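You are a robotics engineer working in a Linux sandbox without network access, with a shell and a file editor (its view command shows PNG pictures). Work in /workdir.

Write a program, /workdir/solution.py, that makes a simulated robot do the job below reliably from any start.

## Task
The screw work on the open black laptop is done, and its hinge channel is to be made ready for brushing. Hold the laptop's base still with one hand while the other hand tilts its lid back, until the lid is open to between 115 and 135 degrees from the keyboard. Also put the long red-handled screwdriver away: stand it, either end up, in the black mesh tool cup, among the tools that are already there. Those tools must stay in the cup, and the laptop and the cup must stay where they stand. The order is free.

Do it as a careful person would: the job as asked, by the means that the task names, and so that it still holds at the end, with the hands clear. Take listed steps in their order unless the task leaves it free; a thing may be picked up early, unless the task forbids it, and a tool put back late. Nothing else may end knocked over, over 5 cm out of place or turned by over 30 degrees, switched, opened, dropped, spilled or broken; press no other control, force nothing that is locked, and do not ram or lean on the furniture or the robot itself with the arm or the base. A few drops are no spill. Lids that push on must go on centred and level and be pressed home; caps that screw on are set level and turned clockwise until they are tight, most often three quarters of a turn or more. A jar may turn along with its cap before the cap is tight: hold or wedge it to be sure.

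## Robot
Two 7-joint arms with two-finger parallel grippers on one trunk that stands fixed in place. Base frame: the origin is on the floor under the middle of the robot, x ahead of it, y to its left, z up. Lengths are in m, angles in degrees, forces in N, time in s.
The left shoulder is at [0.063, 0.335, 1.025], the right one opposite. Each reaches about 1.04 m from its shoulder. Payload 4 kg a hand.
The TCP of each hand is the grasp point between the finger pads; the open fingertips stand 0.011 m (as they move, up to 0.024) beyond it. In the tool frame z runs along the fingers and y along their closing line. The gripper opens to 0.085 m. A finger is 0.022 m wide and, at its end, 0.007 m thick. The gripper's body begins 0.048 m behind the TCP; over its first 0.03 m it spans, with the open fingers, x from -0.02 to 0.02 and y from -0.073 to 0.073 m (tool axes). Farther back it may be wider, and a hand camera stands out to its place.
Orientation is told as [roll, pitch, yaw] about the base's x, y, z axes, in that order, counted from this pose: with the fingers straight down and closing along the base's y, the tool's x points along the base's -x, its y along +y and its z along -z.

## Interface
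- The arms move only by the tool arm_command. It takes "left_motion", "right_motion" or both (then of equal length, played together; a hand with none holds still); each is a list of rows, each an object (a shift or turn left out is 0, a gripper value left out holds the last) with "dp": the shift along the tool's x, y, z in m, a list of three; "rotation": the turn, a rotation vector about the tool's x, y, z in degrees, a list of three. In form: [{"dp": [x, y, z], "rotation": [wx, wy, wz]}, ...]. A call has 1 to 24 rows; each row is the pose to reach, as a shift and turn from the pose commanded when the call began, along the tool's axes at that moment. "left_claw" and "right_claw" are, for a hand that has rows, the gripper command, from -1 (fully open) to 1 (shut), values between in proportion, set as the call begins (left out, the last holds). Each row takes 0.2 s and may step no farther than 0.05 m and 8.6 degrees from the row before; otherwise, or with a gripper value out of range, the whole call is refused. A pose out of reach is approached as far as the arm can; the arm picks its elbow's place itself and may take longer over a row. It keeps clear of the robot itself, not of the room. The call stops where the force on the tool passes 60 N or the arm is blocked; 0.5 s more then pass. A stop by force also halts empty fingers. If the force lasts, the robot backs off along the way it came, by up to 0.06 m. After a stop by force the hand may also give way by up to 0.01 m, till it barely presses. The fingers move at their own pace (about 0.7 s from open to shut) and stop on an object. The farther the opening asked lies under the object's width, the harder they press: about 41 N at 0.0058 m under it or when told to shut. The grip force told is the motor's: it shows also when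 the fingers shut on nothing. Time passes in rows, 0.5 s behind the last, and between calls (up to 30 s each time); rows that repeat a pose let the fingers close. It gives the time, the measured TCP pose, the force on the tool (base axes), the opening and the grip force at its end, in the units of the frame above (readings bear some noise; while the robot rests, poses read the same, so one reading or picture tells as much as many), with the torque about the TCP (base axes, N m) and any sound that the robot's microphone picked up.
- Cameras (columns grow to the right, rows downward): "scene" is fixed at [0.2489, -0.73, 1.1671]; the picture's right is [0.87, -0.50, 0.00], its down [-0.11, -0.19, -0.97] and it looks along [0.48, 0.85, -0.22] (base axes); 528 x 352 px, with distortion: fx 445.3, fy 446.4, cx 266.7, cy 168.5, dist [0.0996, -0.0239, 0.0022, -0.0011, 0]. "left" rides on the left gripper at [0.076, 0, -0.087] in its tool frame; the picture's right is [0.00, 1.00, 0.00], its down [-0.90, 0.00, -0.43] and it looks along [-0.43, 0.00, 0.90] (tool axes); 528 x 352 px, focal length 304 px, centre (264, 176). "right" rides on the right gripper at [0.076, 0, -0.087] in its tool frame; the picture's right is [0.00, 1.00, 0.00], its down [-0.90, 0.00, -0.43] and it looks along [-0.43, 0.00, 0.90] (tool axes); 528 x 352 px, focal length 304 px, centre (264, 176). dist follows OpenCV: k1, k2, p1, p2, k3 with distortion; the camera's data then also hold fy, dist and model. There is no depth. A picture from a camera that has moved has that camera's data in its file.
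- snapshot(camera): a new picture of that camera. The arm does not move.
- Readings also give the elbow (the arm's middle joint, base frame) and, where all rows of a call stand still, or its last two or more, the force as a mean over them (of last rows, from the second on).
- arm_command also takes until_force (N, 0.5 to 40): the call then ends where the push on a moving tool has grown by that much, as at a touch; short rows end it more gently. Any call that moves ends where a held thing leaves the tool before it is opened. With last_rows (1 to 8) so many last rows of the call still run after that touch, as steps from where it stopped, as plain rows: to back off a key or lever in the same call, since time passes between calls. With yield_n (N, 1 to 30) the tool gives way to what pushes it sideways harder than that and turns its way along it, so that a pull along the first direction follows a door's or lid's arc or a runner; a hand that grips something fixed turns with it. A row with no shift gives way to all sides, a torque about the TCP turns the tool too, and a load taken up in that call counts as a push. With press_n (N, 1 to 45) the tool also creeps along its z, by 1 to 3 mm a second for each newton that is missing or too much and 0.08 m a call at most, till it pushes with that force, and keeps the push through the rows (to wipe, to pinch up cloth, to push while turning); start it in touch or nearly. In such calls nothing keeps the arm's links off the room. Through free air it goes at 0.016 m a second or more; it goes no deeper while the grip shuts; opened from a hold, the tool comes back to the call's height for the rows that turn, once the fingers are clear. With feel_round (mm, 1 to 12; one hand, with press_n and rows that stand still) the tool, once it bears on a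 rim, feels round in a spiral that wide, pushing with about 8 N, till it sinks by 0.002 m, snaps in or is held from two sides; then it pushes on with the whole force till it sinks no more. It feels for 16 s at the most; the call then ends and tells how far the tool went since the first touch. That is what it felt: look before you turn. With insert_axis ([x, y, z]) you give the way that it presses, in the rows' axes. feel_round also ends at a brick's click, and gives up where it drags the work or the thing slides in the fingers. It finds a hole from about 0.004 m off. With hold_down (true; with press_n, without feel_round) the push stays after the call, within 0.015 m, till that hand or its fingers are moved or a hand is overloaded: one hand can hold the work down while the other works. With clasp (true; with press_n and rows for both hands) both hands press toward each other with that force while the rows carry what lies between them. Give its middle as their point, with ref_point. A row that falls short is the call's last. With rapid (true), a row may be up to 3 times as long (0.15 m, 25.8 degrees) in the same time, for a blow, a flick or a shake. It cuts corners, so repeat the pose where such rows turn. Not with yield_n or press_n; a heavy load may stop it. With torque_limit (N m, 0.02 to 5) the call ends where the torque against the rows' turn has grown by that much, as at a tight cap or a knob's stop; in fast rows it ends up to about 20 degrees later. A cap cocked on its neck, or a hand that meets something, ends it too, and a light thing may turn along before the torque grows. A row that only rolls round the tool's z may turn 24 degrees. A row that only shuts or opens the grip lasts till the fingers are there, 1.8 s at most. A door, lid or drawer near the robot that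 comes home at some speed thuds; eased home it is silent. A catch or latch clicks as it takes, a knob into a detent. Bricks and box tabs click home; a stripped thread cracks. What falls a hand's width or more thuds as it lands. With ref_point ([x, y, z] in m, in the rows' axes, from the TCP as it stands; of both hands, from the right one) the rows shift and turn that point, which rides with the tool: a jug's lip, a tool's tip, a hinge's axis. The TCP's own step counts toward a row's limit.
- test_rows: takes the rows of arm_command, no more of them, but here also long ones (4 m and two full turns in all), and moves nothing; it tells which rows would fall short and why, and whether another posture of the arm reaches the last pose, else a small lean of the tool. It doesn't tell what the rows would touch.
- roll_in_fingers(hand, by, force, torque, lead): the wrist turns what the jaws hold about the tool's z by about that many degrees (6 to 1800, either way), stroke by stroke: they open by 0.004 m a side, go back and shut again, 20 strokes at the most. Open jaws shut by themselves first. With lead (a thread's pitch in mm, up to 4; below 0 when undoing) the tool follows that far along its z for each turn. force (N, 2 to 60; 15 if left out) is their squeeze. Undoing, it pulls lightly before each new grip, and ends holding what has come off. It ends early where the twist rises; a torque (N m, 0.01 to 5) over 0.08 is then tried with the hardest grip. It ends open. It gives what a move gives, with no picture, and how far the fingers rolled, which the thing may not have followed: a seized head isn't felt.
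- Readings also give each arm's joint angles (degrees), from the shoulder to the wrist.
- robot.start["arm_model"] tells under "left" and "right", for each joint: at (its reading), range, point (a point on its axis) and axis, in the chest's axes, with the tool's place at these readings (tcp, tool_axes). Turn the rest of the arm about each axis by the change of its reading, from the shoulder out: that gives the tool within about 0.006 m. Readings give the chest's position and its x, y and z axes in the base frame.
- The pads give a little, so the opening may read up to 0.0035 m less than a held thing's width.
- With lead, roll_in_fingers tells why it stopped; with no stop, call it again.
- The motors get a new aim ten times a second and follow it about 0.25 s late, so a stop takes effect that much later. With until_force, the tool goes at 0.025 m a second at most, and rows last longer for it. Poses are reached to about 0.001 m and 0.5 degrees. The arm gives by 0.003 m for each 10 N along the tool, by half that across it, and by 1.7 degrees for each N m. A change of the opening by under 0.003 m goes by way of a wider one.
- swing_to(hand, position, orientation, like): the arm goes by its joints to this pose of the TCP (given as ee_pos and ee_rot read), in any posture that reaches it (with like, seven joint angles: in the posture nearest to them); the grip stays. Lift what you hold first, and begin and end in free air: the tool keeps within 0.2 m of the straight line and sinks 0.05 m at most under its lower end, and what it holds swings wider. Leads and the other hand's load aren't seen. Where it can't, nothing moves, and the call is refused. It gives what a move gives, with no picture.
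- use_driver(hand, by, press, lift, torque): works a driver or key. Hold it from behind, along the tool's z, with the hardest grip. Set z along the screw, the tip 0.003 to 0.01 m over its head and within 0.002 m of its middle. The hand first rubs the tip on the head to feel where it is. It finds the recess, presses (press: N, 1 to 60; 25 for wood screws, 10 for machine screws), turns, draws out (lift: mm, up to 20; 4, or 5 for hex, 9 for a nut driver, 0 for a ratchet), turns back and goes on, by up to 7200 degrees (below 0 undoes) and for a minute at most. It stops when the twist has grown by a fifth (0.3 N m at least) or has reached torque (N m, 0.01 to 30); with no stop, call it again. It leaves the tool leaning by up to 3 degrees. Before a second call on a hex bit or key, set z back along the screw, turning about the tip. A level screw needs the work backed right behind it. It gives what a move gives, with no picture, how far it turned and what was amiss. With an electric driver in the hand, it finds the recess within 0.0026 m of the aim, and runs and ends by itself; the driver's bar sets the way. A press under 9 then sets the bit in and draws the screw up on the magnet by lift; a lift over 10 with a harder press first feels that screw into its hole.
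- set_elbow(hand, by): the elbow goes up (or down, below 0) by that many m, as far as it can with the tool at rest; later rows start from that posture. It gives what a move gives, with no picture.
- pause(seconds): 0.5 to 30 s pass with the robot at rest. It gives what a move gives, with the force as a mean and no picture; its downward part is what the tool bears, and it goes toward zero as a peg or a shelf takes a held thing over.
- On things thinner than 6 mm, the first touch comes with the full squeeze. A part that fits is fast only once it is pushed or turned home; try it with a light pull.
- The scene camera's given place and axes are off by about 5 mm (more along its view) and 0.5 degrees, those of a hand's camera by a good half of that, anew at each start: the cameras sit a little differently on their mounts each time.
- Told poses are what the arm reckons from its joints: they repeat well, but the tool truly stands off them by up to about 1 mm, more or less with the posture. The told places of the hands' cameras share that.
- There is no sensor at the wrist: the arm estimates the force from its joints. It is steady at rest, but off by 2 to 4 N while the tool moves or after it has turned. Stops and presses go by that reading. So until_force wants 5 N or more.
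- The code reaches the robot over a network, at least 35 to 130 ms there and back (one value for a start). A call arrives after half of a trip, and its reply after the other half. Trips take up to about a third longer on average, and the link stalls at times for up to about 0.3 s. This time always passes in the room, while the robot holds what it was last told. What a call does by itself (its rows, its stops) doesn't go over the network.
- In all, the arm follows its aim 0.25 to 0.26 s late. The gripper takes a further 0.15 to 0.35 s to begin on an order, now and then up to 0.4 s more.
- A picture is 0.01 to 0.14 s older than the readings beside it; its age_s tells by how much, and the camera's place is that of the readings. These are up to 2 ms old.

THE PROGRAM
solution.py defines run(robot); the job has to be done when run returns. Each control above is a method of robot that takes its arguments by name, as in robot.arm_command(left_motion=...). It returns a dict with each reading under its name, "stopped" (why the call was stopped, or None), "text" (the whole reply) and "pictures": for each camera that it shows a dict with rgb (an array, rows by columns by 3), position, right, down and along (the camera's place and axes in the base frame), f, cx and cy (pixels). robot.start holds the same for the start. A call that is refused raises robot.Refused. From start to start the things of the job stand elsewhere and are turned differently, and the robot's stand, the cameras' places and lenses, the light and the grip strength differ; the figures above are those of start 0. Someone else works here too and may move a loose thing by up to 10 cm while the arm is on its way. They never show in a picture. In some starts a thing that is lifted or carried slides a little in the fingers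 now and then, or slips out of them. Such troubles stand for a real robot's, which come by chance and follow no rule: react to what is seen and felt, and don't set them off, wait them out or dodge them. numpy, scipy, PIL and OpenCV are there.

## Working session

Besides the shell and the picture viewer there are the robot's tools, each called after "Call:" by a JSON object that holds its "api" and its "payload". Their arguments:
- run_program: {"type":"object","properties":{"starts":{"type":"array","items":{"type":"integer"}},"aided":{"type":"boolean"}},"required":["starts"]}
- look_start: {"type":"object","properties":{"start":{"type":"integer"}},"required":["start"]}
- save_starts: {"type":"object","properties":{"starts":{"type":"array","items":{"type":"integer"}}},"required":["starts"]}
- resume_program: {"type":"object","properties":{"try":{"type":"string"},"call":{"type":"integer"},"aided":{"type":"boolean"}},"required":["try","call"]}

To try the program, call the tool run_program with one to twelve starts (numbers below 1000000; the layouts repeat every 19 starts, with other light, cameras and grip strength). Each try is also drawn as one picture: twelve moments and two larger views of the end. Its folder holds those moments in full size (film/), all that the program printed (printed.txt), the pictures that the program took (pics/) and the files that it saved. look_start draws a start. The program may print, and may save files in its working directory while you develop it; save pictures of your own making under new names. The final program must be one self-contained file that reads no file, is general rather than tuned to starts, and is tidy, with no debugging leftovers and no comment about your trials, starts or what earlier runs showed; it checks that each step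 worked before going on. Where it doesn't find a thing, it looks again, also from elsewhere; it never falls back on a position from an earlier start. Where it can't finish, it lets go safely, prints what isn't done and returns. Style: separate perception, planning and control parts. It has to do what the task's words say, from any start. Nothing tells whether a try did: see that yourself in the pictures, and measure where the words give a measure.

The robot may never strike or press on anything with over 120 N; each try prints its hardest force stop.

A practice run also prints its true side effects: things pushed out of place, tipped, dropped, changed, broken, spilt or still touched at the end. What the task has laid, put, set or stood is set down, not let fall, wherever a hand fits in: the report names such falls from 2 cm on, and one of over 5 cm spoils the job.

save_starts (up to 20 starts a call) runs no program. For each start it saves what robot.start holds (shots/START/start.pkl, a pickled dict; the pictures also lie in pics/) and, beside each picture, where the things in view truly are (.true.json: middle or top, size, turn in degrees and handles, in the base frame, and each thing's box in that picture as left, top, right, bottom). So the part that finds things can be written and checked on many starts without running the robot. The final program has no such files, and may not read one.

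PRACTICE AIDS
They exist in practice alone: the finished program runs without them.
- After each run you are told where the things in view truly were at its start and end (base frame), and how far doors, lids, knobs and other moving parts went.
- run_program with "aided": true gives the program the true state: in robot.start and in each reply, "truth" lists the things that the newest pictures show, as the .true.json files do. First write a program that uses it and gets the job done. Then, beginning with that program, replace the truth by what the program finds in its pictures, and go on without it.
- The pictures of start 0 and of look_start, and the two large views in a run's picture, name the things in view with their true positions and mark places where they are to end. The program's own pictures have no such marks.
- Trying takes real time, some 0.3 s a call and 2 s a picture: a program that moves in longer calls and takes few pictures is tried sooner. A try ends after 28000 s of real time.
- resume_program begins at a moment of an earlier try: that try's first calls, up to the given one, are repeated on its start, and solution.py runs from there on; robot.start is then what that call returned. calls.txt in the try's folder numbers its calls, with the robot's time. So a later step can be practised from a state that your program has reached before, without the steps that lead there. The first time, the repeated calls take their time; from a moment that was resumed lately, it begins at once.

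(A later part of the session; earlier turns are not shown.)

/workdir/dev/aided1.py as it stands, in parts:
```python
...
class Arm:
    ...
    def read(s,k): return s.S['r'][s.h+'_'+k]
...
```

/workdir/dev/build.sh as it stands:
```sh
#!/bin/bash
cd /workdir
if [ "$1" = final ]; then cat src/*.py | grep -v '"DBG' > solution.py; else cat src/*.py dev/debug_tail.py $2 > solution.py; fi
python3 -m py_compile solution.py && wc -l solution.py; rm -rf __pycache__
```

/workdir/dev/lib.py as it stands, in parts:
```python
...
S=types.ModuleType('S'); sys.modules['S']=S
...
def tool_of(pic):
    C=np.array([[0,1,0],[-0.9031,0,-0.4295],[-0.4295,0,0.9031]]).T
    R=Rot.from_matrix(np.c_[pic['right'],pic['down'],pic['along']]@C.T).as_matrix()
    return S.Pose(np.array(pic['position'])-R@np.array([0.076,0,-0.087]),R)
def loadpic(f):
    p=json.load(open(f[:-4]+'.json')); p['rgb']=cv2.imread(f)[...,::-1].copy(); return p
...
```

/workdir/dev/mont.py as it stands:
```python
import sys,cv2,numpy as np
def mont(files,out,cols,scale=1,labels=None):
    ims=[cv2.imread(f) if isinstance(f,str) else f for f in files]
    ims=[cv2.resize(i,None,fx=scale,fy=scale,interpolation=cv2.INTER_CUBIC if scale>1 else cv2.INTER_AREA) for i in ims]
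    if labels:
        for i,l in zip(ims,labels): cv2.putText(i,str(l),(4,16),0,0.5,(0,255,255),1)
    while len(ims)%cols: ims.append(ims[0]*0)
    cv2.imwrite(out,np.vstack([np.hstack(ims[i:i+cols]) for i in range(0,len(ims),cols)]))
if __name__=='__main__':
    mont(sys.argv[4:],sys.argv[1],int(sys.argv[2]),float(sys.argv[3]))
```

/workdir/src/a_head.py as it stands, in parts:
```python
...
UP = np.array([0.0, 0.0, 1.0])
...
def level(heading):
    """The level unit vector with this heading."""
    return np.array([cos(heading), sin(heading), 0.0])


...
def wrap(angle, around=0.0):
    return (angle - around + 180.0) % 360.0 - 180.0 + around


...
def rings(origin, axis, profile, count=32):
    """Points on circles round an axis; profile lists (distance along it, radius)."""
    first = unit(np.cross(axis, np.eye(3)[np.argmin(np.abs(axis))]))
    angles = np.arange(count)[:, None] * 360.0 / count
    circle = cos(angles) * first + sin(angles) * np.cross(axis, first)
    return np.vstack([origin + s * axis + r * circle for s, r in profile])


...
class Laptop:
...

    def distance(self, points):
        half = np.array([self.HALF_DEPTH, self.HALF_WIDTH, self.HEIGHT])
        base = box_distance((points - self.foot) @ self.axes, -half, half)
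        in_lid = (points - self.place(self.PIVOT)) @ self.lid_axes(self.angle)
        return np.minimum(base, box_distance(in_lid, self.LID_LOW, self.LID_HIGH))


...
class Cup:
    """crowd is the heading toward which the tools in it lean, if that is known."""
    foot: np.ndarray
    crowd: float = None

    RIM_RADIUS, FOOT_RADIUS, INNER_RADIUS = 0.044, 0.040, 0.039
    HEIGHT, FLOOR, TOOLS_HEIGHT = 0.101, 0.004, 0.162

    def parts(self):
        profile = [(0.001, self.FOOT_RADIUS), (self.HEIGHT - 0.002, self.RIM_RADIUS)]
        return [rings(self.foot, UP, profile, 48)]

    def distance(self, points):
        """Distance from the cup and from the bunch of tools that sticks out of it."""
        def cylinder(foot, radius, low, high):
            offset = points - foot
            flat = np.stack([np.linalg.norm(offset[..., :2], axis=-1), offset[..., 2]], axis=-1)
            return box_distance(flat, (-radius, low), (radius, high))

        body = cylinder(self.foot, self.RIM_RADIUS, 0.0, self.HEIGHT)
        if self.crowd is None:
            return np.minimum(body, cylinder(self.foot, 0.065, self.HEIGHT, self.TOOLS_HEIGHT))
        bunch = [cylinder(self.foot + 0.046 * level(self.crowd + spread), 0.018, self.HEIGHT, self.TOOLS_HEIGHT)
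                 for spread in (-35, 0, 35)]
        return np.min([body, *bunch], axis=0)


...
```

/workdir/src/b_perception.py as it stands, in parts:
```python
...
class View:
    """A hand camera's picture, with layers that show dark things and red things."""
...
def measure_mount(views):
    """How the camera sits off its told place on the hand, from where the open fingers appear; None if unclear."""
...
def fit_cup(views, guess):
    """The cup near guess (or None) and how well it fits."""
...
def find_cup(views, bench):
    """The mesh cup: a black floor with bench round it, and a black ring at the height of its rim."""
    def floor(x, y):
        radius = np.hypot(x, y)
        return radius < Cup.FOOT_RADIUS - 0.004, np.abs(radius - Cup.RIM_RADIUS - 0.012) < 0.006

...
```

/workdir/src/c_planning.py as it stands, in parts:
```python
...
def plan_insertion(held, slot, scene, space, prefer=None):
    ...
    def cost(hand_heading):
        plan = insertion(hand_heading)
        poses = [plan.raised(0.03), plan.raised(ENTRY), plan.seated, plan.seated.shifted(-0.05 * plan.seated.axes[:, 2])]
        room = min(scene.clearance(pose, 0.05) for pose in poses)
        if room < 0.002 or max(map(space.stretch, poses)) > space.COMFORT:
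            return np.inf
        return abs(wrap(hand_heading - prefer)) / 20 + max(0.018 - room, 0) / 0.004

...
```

```bash
cd /workdir && cat src/e_job.py; cat dev/debug_tail.py; cat dev/lib.py; cat dev/t1.py; cat dev/t2.py
```

```text
# ======================================================================================
# The job
# ======================================================================================

# Camera places and aims for a general look at the bench; the first of each is the hand's resting place.
LOOKOUTS = {
    "right": [((0.54, -0.20, 1.27), (0.66, -0.17, 0.77)), ((0.62, -0.36, 1.25), (0.70, -0.36, 0.77)),
              ((0.68, -0.12, 1.25), (0.84, -0.10, 0.77)), ((0.48, -0.04, 1.25), (0.60, 0.02, 0.77))],
    "left": [((0.54, 0.26, 1.27), (0.68, 0.14, 0.77)), ((0.60, 0.10, 1.27), (0.72, 0.04, 0.77)),
             ((0.46, 0.30, 1.27), (0.62, 0.28, 0.77))],
}
HOLD_FORCE = 15.0
LID_ACCEPTED = (119.0, 132.0)
ATTEMPTS = 5


class Job:
    def __init__(self, robot):
        link = Link(robot)
        self.left, self.right = Hand(link, "left"), Hand(link, "right")
        self.scene = Scene()
        self.held = None        # the screwdriver in the right tool's frame
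        self.picked_at = None   # the right hand's pose when it took the screwdriver

    # ---- looking round ----

    def rest(self, hand):
        if self.scene.bench is not None:
            hand.rise_to(self.scene.bench + TRAVEL_HEIGHT)
        hand.go_to_look(*LOOKOUTS[hand.side][0])

    def search(self, name, find, hands):
        """Looks from one lookout after another till find(views) gives an answer."""
        views = []
        for hand in hands:
            self.rest(hand)
            views.append(hand.look())
        found = find(views)
        for hand in hands:
            for lookout in LOOKOUTS[hand.side][1:]:
                if found is None:
                    views.append(hand.look_from(*lookout))
                    found = find(views[-2:])
                    self.rest(hand)
        if found is None:
            raise Setback(f"the {name} was not found")
        return found

    def find_bench(self):
        if self.scene.bench is None:
            self.scene.bench = self.search("bench", find_bench_height, [self.right, self.left])

    # ---- the lid ----

    def watch_laptop(self, laptop):
        """Measures the laptop from over its left side, where the left hand is clear of the right arm."""
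        view = self.left.look_from(laptop.place(np.array([-0.06, 0.12, 0.50])),
                                   laptop.place(np.array([0.075, 0.02, 0.05])), laptop.heading)
        return fit_laptop([view], laptop, 0.01) or find_laptop([view], self.scene.bench, 0.01)

    def locate_laptop(self):
        laptop = self.scene.laptop and self.watch_laptop(self.scene.laptop)
        if laptop is None:
            rough = self.search("open laptop", lambda views: find_laptop(views, self.scene.bench, 0.02),
                                [self.left, self.right])
            laptop = self.watch_laptop(rough)
        if laptop is None:
            raise Setback("the laptop could not be measured")
        self.scene.laptop, self.scene.bench = laptop, laptop.foot[2]
        return laptop

    def hold_base(self, laptop):
        """Presses the right hand on the palm rest, and corrects the laptop's place by that touch."""
        hand = self.right
        touch = plan_hold(laptop, hand.space)
        if touch is None:
            raise Setback("the palm rest is out of reach")
        hand.travel(hand.space.eased(touch.shifted(TRAVEL_HEIGHT * UP)), touch.shifted(0.12 * UP),
                    touch.shifted(0.03 * UP), opening=0.0)
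        view = self.left.look()
        again = fit_laptop([view], laptop, 0.002)
        if again is None or np.linalg.norm(again.foot - laptop.foot) > 0.008 or abs(again.heading - laptop.heading) > 3:
            raise Setback("the laptop is no longer where it was seen")
        if not hand.move(touch.shifted(-0.015 * UP), step=0.0015, until_force=7.0):
            raise Setback("the palm rest was not felt")
        hand.stay(5, press_n=HOLD_FORCE, hold_down=True, insert_axis=(-hand.pose.axes[2]).tolist())
        higher = hand.pose.position[2] - touch.position[2]
        if abs(higher) > 0.012:
            raise Setback("the right hand does not rest on the palm rest")
        self.check_hold()
        self.scene.bench += higher
        felt = Laptop(laptop.foot + higher * UP, laptop.heading, laptop.angle)
        self.scene.laptop = fit_laptop([view], felt, 0.0003) or felt

    def check_hold(self):
        if self.right.reading("ft_force")[2] < HOLD_FORCE / 2:
            raise Setback("the right hand does not press on the base")

    def push_lid(self, laptop, goal):
        """Pushes the lid from its angle to goal with the left hand, checking the hold on the way."""
        hand = self.left
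        angles = np.arange(goal, laptop.angle - 9.0, -1.0)[::-1]
        before = plan_push(laptop, angles[0])
        hand.travel(before.shifted(0.06 * UP), opening=0.0)
        try:
            hand.travel(before, step=0.005, until_force=12.0)
            for part in np.array_split(angles[1:], 4):
                self.check_hold()
                hand.travel(*[plan_push(laptop, angle) for angle in part], until_force=20.0)
        finally:
            back = hand.pose.shifted(-0.04 * hand.pose.axes[:, 2])
            hand.move(back, step=0.01)
            hand.move(back.shifted(0.06 * UP))

    def tilt_lid(self):
        """One attempt at the lid; says whether it now stands as asked."""
        self.find_bench()
        laptop = self.locate_laptop()
        if laptop.angle < LID_ACCEPTED[0]:
            self.hold_base(laptop)
            self.push_lid(Laptop(self.scene.laptop.foot, self.scene.laptop.heading, laptop.angle), LID_GOAL)
            self.rest(self.left)
            self.right.travel(self.right.pose.shifted(0.03 * UP), step=0.01)
            self.rest(self.right)
            before, laptop = self.scene.laptop, self.locate_laptop()
            print(f"The base moved by {1000 * np.linalg.norm((laptop.foot - before.foot)[:2]):.0f} mm.")
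        print(f"The lid stands at {laptop.angle:.0f} degrees.")
        return LID_ACCEPTED[0] <= laptop.angle <= LID_ACCEPTED[1]

    # ---- the screwdriver ----

    def locate_cup(self):
        rough = self.search("tool cup", lambda views: find_cup(views, self.scene.bench), [self.right, self.left])
        for _ in range(3):
            view = self.right.look_from(rough.foot + LOOK_HEIGHT * UP, rough.foot)
            cup = fit_cup([view], rough)[0] or find_cup([view], self.scene.bench)
            if cup is None:
                break
            if np.linalg.norm(cup.foot - rough.foot) < 0.015:
                crowd = find_crowd(view, cup)
                self.scene.cup = Cup(cup.foot, self.right.space.bearing(cup.foot) + 180.0 if crowd is None else crowd)
                return
            rough = cup
        raise Setback("the cup could not be measured")

    def locate_driver(self):
        """The screwdriver and a view of it, from two looks across it."""
        ends = self.search("red screwdriver", lambda views: spot_handle(views, self.scene.bench), [self.right])
        middle, across = ends.mean(axis=0), unit(np.cross(ends[1] - ends[0], UP))
        views = [self.right.look_from(middle + LOOK_HEIGHT * UP + offset * across, middle) for offset in (-0.05, 0.05)]
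        driver = find_driver(views)
        if driver is None:
            raise Setback("the screwdriver could not be measured")
        return driver, views[-1]

    def pick_driver(self):
        hand = self.right
        driver, view = self.locate_driver()
        choice = plan_grasp(driver, self.scene, hand.space, view) if abs(driver.axis[2]) < sin(35) else None
        if choice is None:
            raise Setback("the screwdriver lies where the hand cannot take it")
        opening = choice[-1]
        grasp = grasp_pose(driver, *choice)
        hover = grasp.shifted(-HOVER * grasp.axes[:, 2])
        above = hover.shifted((self.scene.bench + TRAVEL_HEIGHT - hover.position[2]) * UP)
        hand.travel(hand.space.eased(above), hand.space.eased(hover.shifted(0.10 * UP)), opening=opening)
        hand.travel(hover, step=0.02)
        again, support = fit_driver([hand.look()], driver, UP, 0.001)
        if support < 0.4 or np.linalg.norm(again.middle - driver.middle) > 0.008:
            raise Setback("the screwdriver is no longer where it was seen")
        driver = again
        grasp = grasp_pose(driver, *choice)
        hand.travel(grasp.shifted(-0.025 * grasp.axes[:, 2]), step=0.01)
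        if hand.move(grasp, step=0.002, until_force=8.0):
            if np.linalg.norm(hand.pose.position - grasp.position) > 0.005:
                raise Setback("the fingers met something beside the screwdriver")
            hand.travel(hand.pose.shifted(0.002 * UP))
        hand.stay(4, opening=0.0)
        if not hand.holds_handle:
            raise Setback("the fingers did not close on the handle")
        self.picked_at = pose = hand.pose
        flat = np.array([1.0, 0.0, 1.0])
        self.held = Driver((driver.butt - pose.position) @ pose.axes * flat, unit(driver.axis @ pose.axes * flat))
        hand.travel(pose.shifted(-HOVER * pose.axes[:, 2]), step=0.012)
        self.check_grip()

    def check_grip(self):
        if not self.right.holds_handle:
            raise Setback("the screwdriver slipped out of the fingers")

    def watch_cup(self, nearer=0.0):
        """A view of the cup and of the space over it from the left hand's side."""
        foot = self.scene.cup.foot
        heading = self.left.space.bearing(foot)
        return self.left.look_from(foot - (0.34 - nearer) * level(heading) + 0.38 * UP, foot + 0.19 * UP, heading)

    def remeasure(self, view):
        """Updates the screwdriver's place in the hand and the cup's place; gives the larger of their changes."""
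        self.check_grip()
        pose, cup = self.right.pose, self.scene.cup
        seen = find_held_driver(view, pose, Driver(pose.place(self.held.butt), pose.axes @ self.held.axis))
        now = fit_cup([view], cup)[0] or find_cup([view], self.scene.bench)
        if seen is None or now is None:
            return None
        held = Driver((seen.butt - pose.position) @ pose.axes, seen.axis @ pose.axes)
        change, self.held = np.linalg.norm(held.tip - self.held.tip), held
        cup_change = np.linalg.norm(now.foot - cup.foot)
        print("DBG remeasure", np.round(held.tip, 4), round(change, 4), np.round(now.foot - cup.foot, 4))
        if cup_change > 0.008:
            self.scene.cup = Cup(now.foot, cup.crowd)
            change = max(change, cup_change)
        return change

    def look_at_work(self):
        for nearer in (0.0, 0.05, -0.04):
            change = self.remeasure(self.watch_cup(nearer))
            if change is not None:
                return change
        raise Setback("the screwdriver and the cup could not be seen together")

    def insertion(self, slot, prefer=None):
        plan = plan_insertion(self.held, slot, self.scene, self.right.space, prefer)
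        if plan is None:
            raise Setback("the hand cannot stand the screwdriver in the cup from this grip")
        return plan

    def line_up(self, slot):
        """Brings the tip to just over the rim, in line with the slot, and sees that it is there."""
        hand = self.right
        for _ in range(4):
            plan = self.insertion(slot, hand.pose.angles()[0])
            hand.travel(plan.raised(ENTRY), step=0.01, turn_step=3.0)
            hand.travel(plan.raised(Cup.HEIGHT + 0.02), step=0.005, until_force=8.0)
            if self.look_at_work() < 0.006:
                plan = self.insertion(slot, hand.pose.angles()[0])
                hand.travel(plan.raised(Cup.HEIGHT + 0.015), step=0.005, turn_step=2.0)
                return plan
            hand.travel(plan.raised(ENTRY), step=0.01)
        raise Setback("the screwdriver could not be lined up with the cup")

    def lower_into_cup(self, plan):
        """Feels down to the cup's floor; says whether the tip got there."""
        hand = self.right
        if not hand.move(plan.raised(0.012), step=0.0025, until_force=6.0):
            hand.move(plan.raised(-0.006), step=0.001, until_force=6.0)
        self.check_grip()
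        left = (hand.pose.position - plan.seated.position) @ plan.outward
        print("DBG left", round(left, 4))
        return left < 0.008

    def stand_driver(self):
        hand = self.right
        plan = self.insertion(SLOTS[0])
        hand.travel(*plan_carry(hand.pose, hand.last_joint, plan.raised(ENTRY), self.held, self.scene, hand.space),
                    step=0.025)
        self.look_at_work()
        for slot in SLOTS:
            plan = self.line_up(slot)
            if self.lower_into_cup(plan):
                self.release()
                return
            hand.travel(plan.raised(ENTRY), step=0.008)
        raise Setback("the tip did not get down to the cup's floor")

    def release(self):
        hand = self.right
        hand.stay(4, opening=0.032)
        hand.stay(3, opening=0.046)
        self.held = None
        hand.travel(hand.pose.shifted(-0.07 * hand.pose.axes[:, 2]), step=0.01)
        hand.rise_to(self.scene.bench + TRAVEL_HEIGHT)

    def driver_is_stowed(self):
        foot = self.scene.cup.foot
        heading = self.right.space.bearing(foot) + 60.0
        views = [self.right.look_from(foot - 0.20 * level(heading) + LOOK_HEIGHT * UP, foot + 0.10 * UP, heading),
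                 self.watch_cup()]
        driver, cup = find_driver(views), fit_cup(views, self.scene.cup)[0]
        if driver is None or cup is None:
            return False
        print("DBG final tip", np.round(driver.tip - cup.foot, 4), "mid", np.round(driver.at(0.1035) - cup.foot, 4), "tilt", np.degrees(np.arccos(-driver.axis[2])).round(1), np.round(cup.foot - foot, 4))
        return stands_in_cup(driver, cup)

    def stow_driver(self):
        """One attempt at the screwdriver; says whether it now stands in the cup."""
        self.find_bench()
        self.locate_cup()
        self.pick_driver()
        self.stand_driver()
        return self.driver_is_stowed()

    # ---- setbacks ----

    def put_back(self):
        """Lays the held screwdriver down where it was taken."""
        hand, place = self.right, self.picked_at
        hover = place.shifted(-HOVER * place.axes[:, 2])
        hand.travel(*plan_carry(hand.pose, hand.last_joint, hand.space.eased(hover.shifted(0.14 * UP)), self.held,
                                self.scene, hand.space), hover, step=0.02)
        hand.move(place.shifted(-0.004 * UP), step=0.002, until_force=6.0)
        hand.stay(4, opening=0.04)
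        self.held = None

    def clear_hands(self):
        """Lets go safely and takes both hands to their resting places."""
        self.rest(self.left)
        if self.held is not None and self.right.holds_handle:
            self.put_back()
        elif self.right.holds_handle:
            self.right.stay(4, opening=0.04)
        self.held = None
        self.rest(self.right)

    def persist(self, attempt):
        for _ in range(ATTEMPTS):
            done = False
            try:
                done = attempt()
            except Setback as setback:
                print(f"Setback: {setback}.")
            try:
                self.clear_hands()
            except Setback as setback:
                print(f"Setback while clearing the hands: {setback}.")
            if done:
                return True
        return False


def run(robot):
    job = Job(robot)
    steps = {"tilting the lid back": job.tilt_lid, "standing the screwdriver in the cup": job.stow_driver}
    undone = [name for name, attempt in steps.items() if not job.persist(attempt)]
    print("Not done: " + " and ".join(undone) + "." if undone else "Done.")


_call = Link.call
def _logged(self, control, **a):
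    s = _call(self, control, **a)
    r = self.readings
    h = 'left' if 'left_motion' in a else 'right'
    LOG.write(f"{r['time']} {h[0]} n{len(a.get(h+'_motion',[]))} {[k for k in a if 'motion' not in k]} {r[h+'_ee_pos']} {r[h+'_ee_rot']} F{r[h+'_ft_force']} w{r[h+'_width']} g{r[h+'_finger_force']} q{np.round(r[h+'_joint angles']).astype(int).tolist()} {s or ''} {[l for l in r['text'].splitlines() if not l.startswith(('left','right','chest','time','stopped'))] or ''}\n"); LOG.flush()
    return s
Link.call = _logged
_look = Hand.look
def _looked(self):
    v = _look(self)
    LOG.write(f"look {self.side} {self.mount_error}\n"); LOG.flush()
    return v
Hand.look = _looked
_run = run
def run(robot):
    global LOG
    LOG = open('log.txt', 'w')
    _run(robot)
import sys,pickle,json,numpy as np,cv2,types,os,glob,time
sys.path.insert(0,'/workdir/dev')
from mont import mont
S=types.ModuleType('S'); sys.modules['S']=S
exec(compile(''.join(open(f).read() for f in sorted(glob.glob('/workdir/src/*.py'))),'solution','exec'),S.__dict__)
from scipy.spatial.transform import Rotation as Rot
np.set_printoptions(precision=4,suppress=True,linewidth=160)
def tool_of(pic):
    C=np.array([[0,1,0],[-0.9031,0,-0.4295],[-0.4295,0,0.9031]]).T
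    R=Rot.from_matrix(np.c_[pic['right'],pic['down'],pic['along']]@C.T).as_matrix()
    return S.Pose(np.array(pic['position'])-R@np.array([0.076,0,-0.087]),R)
def loadpic(f):
    p=json.load(open(f[:-4]+'.json')); p['rgb']=cv2.imread(f)[...,::-1].copy(); return p
def start(s):
    d=pickle.load(open(f'/workdir/shots/{s}/start.pkl','rb')); T={}
    for c in ['scene','left','right']:
        for t in json.load(open(f'/workdir/shots/{s}/pics/000_{c}.true.json'))['things']: T[t['name']]=t
    return d,T
def draw(view,partsets,scale=2):
    im=cv2.resize(np.clip(view.rgb*220,0,255).astype(np.uint8)[...,::-1],None,fx=scale,fy=scale,interpolation=cv2.INTER_CUBIC)
    for parts in partsets:
        for p in S.Outline(view,parts).points:
            q=((p+.5)*scale).astype(int)
            if 0<=q[0]<im.shape[1] and 0<=q[1]<im.shape[0]: im[q[1],q[0]]=(0,255,0); im[q[1],min(q[0]+1,im.shape[1]-1)]=(0,255,0)
    return im
from lib import *
E=[]
for s in range(39):
    d,T=start(s); out=[s]; V={}
    t=time.time()
    for c in ['left','right']:
        p=d['pictures'][c]; tool=S.Pose(np.array(d[c+'_ee_pos']),Rot.from_euler('xyz',d[c+'_ee_rot'],degrees=True).as_matrix()@np.diag([-1,1,-1]))
        if s==0: print(tool.axes.T@(p['position']-tool.position))
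        e=S.measure_mount([S.View(p,tool)])
        if e is not None: E.append(e)
        else: out.append(c+' nomount')
        V[c]=S.View(p,tool,e if e is not None else np.zeros(4))
    vs=list(V.values())
    h=S.find_bench_height(vs); out.append(None if h is None else round(h,3))
    l=S.find_laptop([V['left']],h or .77,0.01)
    out.append(None if l is None else (np.round((l.foot-T['open laptop']['centre']+[0,0,.009])*1000,1).tolist(),round(l.heading,1),round(l.angle,1)))
    c=S.find_cup(vs,0.77); out.append(None if c is None else np.round((c.foot-T['mesh tool cup']['centre'])[:2]*1000,1).tolist())
    e=S.spot_handle(vs,0.77); out.append(None if e is None else np.round((e.mean(0)-T['red screwdriver']['centre']-[.05,0,0])[:2]*1000,1).tolist())
    print(*out,round(time.time()-t,1))
E=np.array(E)*[1000,1000,1000,1]; print(E.mean(0),np.median(E,0),E.std(0),len(E))
from lib import *
d,T=start(0)
sp=S.Workspace(d['arm_model']['right'],d['chest position'],d['chest axes']); print(sp.shoulder,sp.span,sp.hand_length,sp.roll_sense)
print(sp.look_pose(np.array([.6,-.2,1.25]),np.array([.6,-.2,.77]),0).angles())
for dx,dy in [(0,0),(0,.1),(-.1,0),(-.1,.05),(0.08,0.1)]:
    o=np.array([dx,dy,0])
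    sc=S.Scene(.77,S.Laptop(np.array([.68,.126,.77])+o,-1,125),S.Cup(np.array([.69,-.27,.77])+o,195))
    dr=S.Driver(np.array([.7465,-.13,.7795])+o,np.array([-1.,0,0]))
    p=d['pictures']['right']; v=S.View(p,tool_of(p))
    t=time.time(); ch=S.plan_grasp(dr,sc,sp,v); g=S.grasp_pose(dr,*ch); print(ch,g.position,g.angles(),sp.stretch(g),time.time()-t)
    held=S.Driver((dr.butt-g.position)@g.axes,dr.axis@g.axes)
    pl=S.plan_insertion(held,S.SLOTS[0],sc,sp); print('  ins',pl.seated.position,pl.seated.angles(),sc.clearance(pl.seated,.05),sp.stretch(pl.seated))
    print('  hold',S.plan_hold(sc.laptop,sp).angles())
    if dy==.1 and dx==0:
        for q in S.plan_carry(g.shifted(.045*S.UP),-15,pl.raised(S.ENTRY),held,sc,sp): print('    ',q.position,q.angles().round(),round(sp.stretch(q),3),q.place(held.tip))
# check the hand's spheres against a picture
p=loadpic('/workdir/runs/003_start0/pics/058_left.png'); v=S.View(p,tool_of(p))
w=S.level(85); ax=-S.UP*S.cos(12)-w*S.sin(12); pose=S.Pose.of([0.7156,-0.2565,0.9371],85,78)
im=cv2.resize(p['rgb'][...,::-1],None,fx=2,fy=2); im=(255*(im/255.)**.6).astype(np.uint8)
m,r=S.hand_spheres(.022)
for a,b in zip(pose.place(m),r):
    cv2.circle(im,tuple((2*v.project(a)).astype(int)),int(2*304*b/((a-v.position)@v.axes[:,2])),(0,255,0),1)
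cv2.imwrite('/workdir/dev/a.png',im[:500,300:])
```

```bash
cd /workdir && cat dev/t3.py; ls runs/003_start0 runs/003_start0/pics runs/002_start0/pics | head -120; cat shots/0/pics/000_right.true.json | head -60
```

```text
from lib import *
sh=pickle.load(open('/workdir/runs/002_start0/shots.pkl','rb'))
er=S.measure_mount([S.View(q,tool_of(q)) for c,q in sh[:4] if c=='right']); el=S.measure_mount([S.View(q,tool_of(q)) for c,q in sh if c=='left']); print(er,el)
V=[S.View(q,tool_of(q),er if c=='right' else el) for c,q in sh[:-1]]
p=loadpic('/workdir/runs/003_start0/pics/049_left.png'); V.append(S.View(p,tool_of(p),el))
foot=np.array([.69,-.27,.77])
def shape(x,v): return [S.rings(foot+[x[0],x[1],0],S.UP,[(0.002,0.04+x[2]),(0.099+x[4],0.044+x[3])],48)]
for idx in ([2],[3],[0],[5],[8],[0,2,3,4,5,6,8]):
    x,s=S.fit_outline([V[i] for i in idx],shape,[.01,.01,.003,.003,.002],'dark'); print(idx,x,round(s,2),S.fit_cup([V[i] for i in idx],S.Cup(foot)))
ims=[]
for i in (2,5,8):
    im=draw(V[i],[shape(x,0)],3); c=(V[i].project(foot+[0,0,.05])*3).astype(int); y0=max(c[1]-300,0); ims.append(im[min(y0,456):,c[0]-260:c[0]+260][:600])
cv2.imwrite('a.png',np.hstack(ims))
print(S.find_crowd(V[2],S.Cup(foot)))
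runs/002_start0/pics:
000_left.json
000_left.png
000_right.json
000_right.png
000_scene.json
000_scene.png
004_right.json
004_right.png
007_left.json
007_left.png
009_right.json
009_right.png
011_right.json
011_right.png
013_right.json
013_right.png
016_right.json
016_right.png
020_right.json
020_right.png
022_left.json
022_left.png
023_scene.json
023_scene.png

runs/003_start0:
calls.txt
film
film.png
pics
printed.txt
solution.py

runs/003_start0/pics:
000_left.json
000_left.png
000_right.json
000_right.png
000_scene.json
000_scene.png
003_right.json
003_right.png
006_left.json
006_left.png
011_scene.json
011_scene.png
023_scene.json
023_scene.png
029_left.json
029_left.png
031_right.json
031_right.png
034_right.json
034_right.png
041_right.json
041_right.png
043_right.json
043_right.png
049_left.json
049_left.png
050_right.json
050_right.png
051_scene.json
051_scene.png
053_left.json
053_left.png
058_left.json
058_left.png
061_left.json
061_left.png
064_left.json
064_left.png
067_left.json
067_left.png
068_scene.json
068_scene.png
{"time_s": 0.0, "things": [{"name": "open laptop", "centre": [0.68, 0.126, 0.779], "size": [0.303, 0.206, 0.018], "yaw": -91.0, "tilt": 0, "foot_top_z": [0.77, 0.788], "box": [360, 199, 528, 304]}, {"name": "laptop lid", "centre": [0.783, 0.123, 0.898], "handles": [[0.773, 0.124, 0.997]], "moves": "turns", "axis": [0.02, 1.0, 0.0], "pivot": [0.788, 0.124, 0.79], "now": 85.0, "shut_open": [0.0, 135.0], "box": [353, 300, 528, 352]}, {"name": "red screwdriver", "centre": [0.643, -0.13, 0.78], "size": [0.022, 0.019, 0.207], "yaw": -90.0, "tilt": 90, "foot_top_z": [0.77, 0.789], "box": [301, 180, 316, 285]}, {"name": "mesh tool cup", "centre": [0.69, -0.27, 0.82], "size": [0.088, 0.088, 0.101], "yaw": -90.0, "tilt": 0, "foot_top_z": [0.77, 0.871],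 "box": [192, 233, 253, 320]}, {"name": "black screwdriver", "centre": [0.681, -0.248, 0.854], "size": [0.019, 0.016, 0.167], "yaw": -87.0, "tilt": 33, "foot_top_z": [0.777, 0.93], "box": [233, 274, 248, 307]}, {"name": "long nose pliers", "centre": [0.66, -0.271, 0.85], "size": [0.045, 0.008, 0.155], "yaw": -88.0, "tilt": 8, "foot_top_z": [0.773, 0.928], "box": [198, 247, 233, 313]}, {"name": "orange screwdriver", "centre": [0.686, -0.261, 0.838], "size": [0.015, 0.013, 0.148], "yaw": -89.0, "tilt": 30, "foot_top_z": [0.77, 0.905], "box": [215, 269, 239, 299]}, {"name": "teal precision screwdriver", "centre": [0.684, -0.286, 0.84], "size": [0.014, 0.014, 0.156], "yaw": -98.0, "tilt": 33, "foot_top_z": [0.769, 0.91], "box": [188, 272, 224, 299]}, {"name": "teal precision screwdriver", "centre": [0.683, -0.271, 0.833], "size": [0.014, 0.014, 0.146], "yaw": -88.0, "tilt": 36, "foot_top_z": [0.77, 0.897], "box": [209, 270, 232, 290]}, {"name": "grey precision screwdriver", "centre": [0.7, -0.263, 0.83], "size": [0.011, 0.011, 0.139], "yaw": -143.0, "tilt": 36, "foot_top_z": [0.77, 0.891], "box": [213, 267, 255, 308]}, {"name": "wad of old tape", "centre": [0.619, -0.311, 0.775], "corners": [[0.626, -0.306, 0.774], [0.617, -0.303, 0.775], [0.614, -0.32, 0.773], [0.616, -0.322, 0.773]], "top_z": 0.781, "box": [195, 217, 208, 226]}]}
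```

View /workdir/dev/a.png

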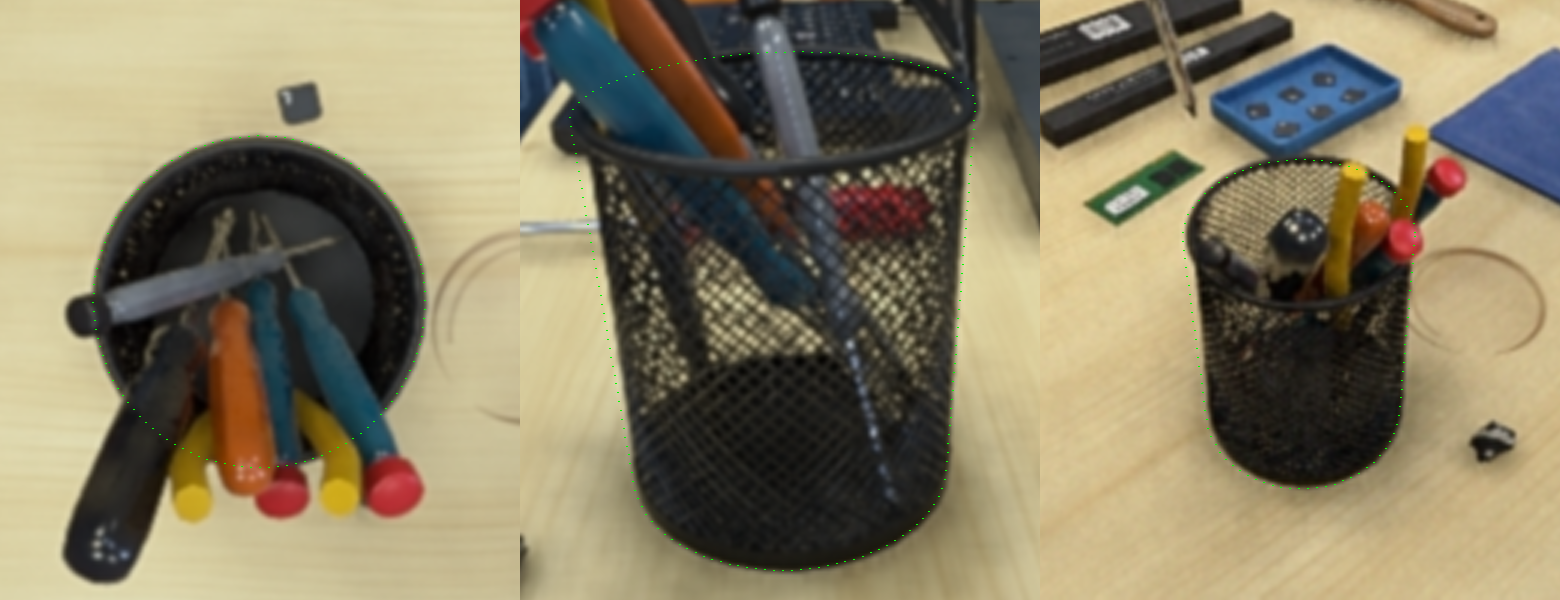

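```bash
cd /workdir && python3 - <<'E'
import re
p='src/a_head.py'; s=open(p).read()
old=s[s.index("    RIM_RADIUS, FOOT_RADIUS, INNER_RADIUS"):s.index("    def distance(self, points):\n        \"\"\"Distance from the cup")]
new='''    RIM_RADIUS, WALL_RADIUS = 0.0443, 0.0413
    HEIGHT, FLOOR, TOOLS_HEIGHT = 0.101, 0.004, 0.158

    def parts(self):
        wall = [(0.001, self.WALL_RADIUS), (self.HEIGHT - 0.004, self.WALL_RADIUS)]
        rim = [(self.HEIGHT - 0.003, self.RIM_RADIUS), (self.HEIGHT - 0.001, self.RIM_RADIUS)]
        return [rings(self.foot, UP, profile, 48) for profile in (wall, rim)]

'''
s=s.replace(old,new)
old=s[s.index("        bunch = [cylinder("):s.index("        return np.min([body, *bunch], axis=0)")]
new='''        bunch = [cylinder(self.foot + 0.046 * level(self.crowd + spread), 0.012, self.HEIGHT, self.TOOLS_HEIGHT)
                 for spread in (-35, 0, 35)]
'''
s=s.replace(old,new)
open(p,'w').write(s)
p='src/b_perception.py'; s=open(p).read()
s=s.replace("Cup.FOOT_RADIUS","Cup.WALL_RADIUS")
open(p,'w').write(s)
E
cat > dev/t3.py <<'E'
from lib import *
sh=pickle.load(open('/workdir/runs/002_start0/shots.pkl','rb'))
er=S.measure_mount([S.View(q,tool_of(q)) for c,q in sh[:4] if c=='right']); el=S.measure_mount([S.View(q,tool_of(q)) for c,q in sh if c=='left']); print(er,el)
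V=[S.View(q,tool_of(q),er if c=='right' else el) for c,q in sh[:-1]]
p=loadpic('/workdir/runs/003_start0/pics/049_left.png'); V.append(S.View(p,tool_of(p),el))
foot=np.array([.69,-.27,.77])
for idx in ([2],[3],[0],[5],[8],[0,1],[0,2,3,4,5,6,8]):
    vs=[V[i] for i in idx]
    print(idx,S.fit_cup(vs,S.Cup(foot)),S.find_cup(vs,.77))
E
cd dev && python3 t3.py; python3 t2.py
```

```text
[ 0.      0.0008 -0.0029  0.0974] [-0.0006  0.0071  0.0001  0.069 ]
[2] (Cup(foot=array([ 0.6897, -0.2698,  0.77  ]), crowd=None), np.float64(0.7680550310583822)) Cup(foot=array([ 0.6897, -0.2698,  0.77  ]), crowd=None)
[3] (Cup(foot=array([ 0.6901, -0.2696,  0.77  ]), crowd=None), np.float64(0.7351303524499981)) Cup(foot=array([ 0.6901, -0.2696,  0.77  ]), crowd=None)
[0] (Cup(foot=array([ 0.6892, -0.2689,  0.77  ]), crowd=None), np.float64(0.7698451141514918)) Cup(foot=array([ 0.6892, -0.2689,  0.77  ]), crowd=None)
[5] (Cup(foot=array([ 0.6909, -0.2705,  0.77  ]), crowd=None), np.float64(0.6967234131950439)) Cup(foot=array([ 0.6909, -0.2705,  0.77  ]), crowd=None)
[8] (Cup(foot=array([ 0.6893, -0.2711,  0.77  ]), crowd=None), np.float64(0.7601048559991926)) Cup(foot=array([ 0.6893, -0.2711,  0.77  ]), crowd=None)
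[0, 1] (Cup(foot=array([ 0.6887, -0.2686,  0.77  ]), crowd=None), np.float64(0.8028288321767967)) Cup(foot=array([ 0.6887, -0.2686,  0.77  ]), crowd=None)
[0, 2, 3, 4, 5, 6, 8] (Cup(foot=array([ 0.6901, -0.2697,  0.77  ]), crowd=None), np.float64(0.6125407736494409)) Cup(foot=array([ 0.6901, -0.2697,  0.77  ]), crowd=None)
[ 0.0574 -0.3346  1.0248] 0.7351732048841328 0.30950008077543373 1.0
[-0.  25.4  0. ]
(0.042, 0, 0, 0.048) [ 0.7045 -0.13    0.7957] [-0. -0.  0.] 0.9295735604556674 0.19934344291687012
  ins [ 0.7128 -0.2533  0.9387] [75.6454 78.1619 -1.9788] 0.0020429119882864784 0.8380410805091026
  hold [34.2537 16.      0.    ]
(0.042, 6, 0, 0.048) [ 0.7027 -0.03    0.7968] [-0.  6.  0.] 0.9372706594141549 0.20464801788330078Traceback (most recent call last):
  File "/workdir/dev/t2.py", line 12, in <module>
    pl=S.plan_insertion(held,S.SLOTS[0],sc,sp); print('  ins',pl.seated.position,pl.seated.angles(),sc.clearance(pl.seated,.05),sp.stretch(pl.seated))
                                                              ^^^^^^^^^
AttributeError: 'NoneType' object has no attribute 'seated'
```

```bash
cd /workdir && python3 - <<'E'
p='src/a_head.py'; s=open(p).read()
old=s[s.index("        bunch = [cylinder("):s.index("        return np.min([body, *bunch], axis=0)")]
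new='''        bunch = [cylinder(self.foot + 0.046 * level(self.crowd + spread), 0.011, self.HEIGHT, self.TOOLS_HEIGHT - lower)
                 for spread, lower in ((-40, 0.02), (-18, 0.0), (18, 0.0), (40, 0.02))]
'''
s=s.replace(old,new)
open(p,'w').write(s)
p='src/c_planning.py'; s=open(p).read()
s=s.replace("""        if room < 0.002 or max(map(space.stretch, poses)) > space.COMFORT:
            return np.inf
        return abs(wrap(hand_heading - prefer)) / 20 + max(0.018 - room, 0) / 0.004""","""        if room < 0.0 or max(map(space.stretch, poses)) > space.COMFORT:
            return np.inf
        return abs(wrap(hand_heading - prefer)) / 20 + max(0.010 - room, 0) / 0.004""")
open(p,'w').write(s)
E
sed -i 's/o,195))/o,185))/' dev/t2.py; cd dev && python3 t2.py
```

```text
[ 0.0574 -0.3346  1.0248] 0.7351732048841328 0.30950008077543373 1.0
[-0.  25.4  0. ]
(0.042, 0, 0, 0.048) [ 0.7045 -0.13    0.7957] [-0. -0.  0.] 0.9295735604556674 0.22218823432922363
  ins [ 0.7208 -0.2589  0.9387] [84.8731 78.1803  2.0873] 0.012936901959677519 0.9220029946388021
  hold [34.2537 16.      0.    ]
(0.042, 6, 0, 0.048) [ 0.7027 -0.03    0.7968] [-0.  6.  0.] 0.9372706594141549 0.2261180877685547
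  ins [ 0.7216 -0.1603  0.9371] [88.1493 84.3191  2.7683] 0.01300806710352911 0.9135104078142567
  hold [40.7977 16.      0.    ]
     [ 0.7027 -0.03    0.9705] [ 0. 10.  2.] 0.964 [ 0.5409 -0.0298  0.943 ]
     [ 0.7063 -0.0418  0.9964] [11. 19.  2.] 0.907 [ 0.5537 -0.0703  0.943 ]
     [ 0.7098 -0.0535  1.0208] [22. 28.  2.] 0.849 [ 0.5751 -0.1057  0.943 ]
     [ 0.7134 -0.0653  1.0432] [33. 38.  2.] 0.802 [ 0.6027 -0.1334  0.943 ]
     [ 0.717  -0.0771  1.0629] [44. 47.  2.] 0.774 [ 0.6335 -0.1517  0.943 ]
     [ 0.7206 -0.0889  1.0795] [55. 56.  2.] 0.775 [ 0.664  -0.1603  0.943 ]
     [ 0.7241 -0.1006  1.0924] [66. 66.  3.] 0.805 [ 0.6908 -0.1598  0.943 ]
     [ 0.7277 -0.1124  1.1014] [77. 75.  3.] 0.859 [ 0.7112 -0.1522  0.943 ]
     [ 0.7313 -0.1242  1.1132] [88. 84.  3.] 0.929 [ 0.7229 -0.1401  0.9501]
(0.042, 0, 0, 0.048) [ 0.6045 -0.13    0.7957] [-0. -0.  0.] 0.8019771471760755 0.21744012832641602
  ins [ 0.6196 -0.2588  0.9388] [80.8686 78.0638  1.245 ] 0.00950179775416159 0.7647679915104049
  hold [39.7814 16.      0.    ]
(0.042, 0, 0, 0.048) [ 0.6045 -0.08    0.7957] [-0. -0.  0.] 0.8280400101323199 0.21701788902282715
  ins [ 0.6196 -0.2088  0.9388] [80.9061 78.0646  1.253 ] 0.00953181385280534 0.7406770134694198
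  hold [43.349 16.     0.   ]
(0.056, 18, 0, 0.048) [ 0.7645 -0.03    0.798 ] [-0. 18.  0.] 0.9336978550207353 0.24303603172302246Traceback (most recent call last):
  File "/workdir/dev/t2.py", line 12, in <module>
    pl=S.plan_insertion(held,S.SLOTS[0],sc,sp); print('  ins',pl.seated.position,pl.seated.angles(),sc.clearance(pl.seated,.05),sp.stretch(pl.seated))
                                                              ^^^^^^^^^
AttributeError: 'NoneType' object has no attribute 'seated'
```

```bash
cd /workdir && dev/build.sh
```

```text
1235 solution.py
```

Call:
{"api": "run_program", "payload": {"starts": [1]}}

```text
start 1: the program ran to its end; ended at 143 s after 74 calls; force stops 0; side effects: none; picture: runs/005_start1/film.png
truly, at the start (base frame, m): open laptop middle [0.68, 0.176, 0.779], turned -91.0 degrees; laptop lid middle [0.783, 0.173, 0.898], turned to 85.0 degrees (shut 0.0, open 135.0); red screwdriver middle [0.643, -0.08, 0.78], turned -90.0 degrees; mesh tool cup middle [0.69, -0.22, 0.82], turned -90.0 degrees; right click key middle [0.591, 0.177, 0.787], slid to -0.0 (shut 0.0, open 0.001); touchpad middle [0.618, 0.196, 0.787], slid to -0.0 (shut 0.0, open 0.001); black screwdriver middle [0.681, -0.198, 0.854], turned -87.0 degrees
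truly, at the end (base frame, m): open laptop middle [0.681, 0.177, 0.779], turned -91.0 degrees; laptop lid middle [0.854, 0.171, 0.876], turned to 124.9 degrees (shut 0.0, open 135.0); red screwdriver middle [0.727, -0.208, 0.875], turned -19.0 degrees; mesh tool cup middle [0.69, -0.22, 0.82], turned -90.0 degrees; black screwdriver middle [0.681, -0.198, 0.854], turned -87.0 degrees; long nose pliers middle [0.66, -0.221, 0.85], turned -88.0 degrees; orange screwdriver middle [0.686, -0.211, 0.838], turned -89.0 degrees; teal precision screwdriver middle [0.684, -0.236, 0.84], turned -98.0 degrees; teal precision screwdriver middle [0.683, -0.221, 0.833], turned -88.0 degrees; grey precision screwdriver middle [0.701, -0.213, 0.831], turned -143.0 degrees; right click key middle [0.591, 0.177, 0.787], slid to -0.0 (shut 0.0, open 0.001); touchpad middle [0.618, 0.196, 0.787], slid to -0.0 (shut 0.0, open 0.001); left alt key middle [0.661, 0.247, 0.787], slid to -0.0 (shut 0.0, open 0.001); home key middle [0.662, 0.264, 0.787], slid to -0.0 (shut 0.0, open 0.001); space key middle [0.66, 0.198, 0.787], slid to -0.0 (shut 0.0, open 0.001); wad of old tape middle [0.619, -0.261, 0.775]
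truly, parts that move: laptop lid turns from 0 (shut) to 135 (open) degrees: 85 at the start, 85 to 124.9 on the way, 124.9 at the end; right click key slides from 0 (shut) to 1 (open) mm: -0 at the start, -0 to -0 on the way, -0 at the end; touchpad slides from 0 (shut) to 1 (open) mm: -0 at the start, -0 to -0 on the way, -0 at the end; left alt key slides from 0 (shut) to 1 (open) mm: -0 at the start, -0 to -0 on the way, -0 at the end; home key slides from 0 (shut) to 1 (open) mm: -0 at the start, -0 to -0 on the way, -0 at the end; space key slides from 0 (shut) to 1 (open) mm: -0 at the start, -0 to -0 on the way, -0 at the end; fn key slides from 0 (shut) to 1 (open) mm: -0 at the start, -0 to -0 on the way, -0 at the end; left ctrl key slides from 0 (shut) to 1 (open) mm: -0 at the start, -0 to -0 on the way, -0 at the end
Setback: the right hand fell short of its aim.
The lid stands at 124 degrees.
DBG remeasure [-0.1516 -0.      0.0175] 0.0015 [-0.0017 -0.0018  0.    ]
DBG remeasure [-0.1511  0.      0.0174] 0.0006 [-0.0016 -0.001   0.    ]
DBG left 0.0047
DBG final tip [ 0.0188 -0.0206  0.0152] mid [0.0362 0.0141 0.1111] tilt 22.0 [ 0.0006 -0.0028  0.    ]
Done.
```

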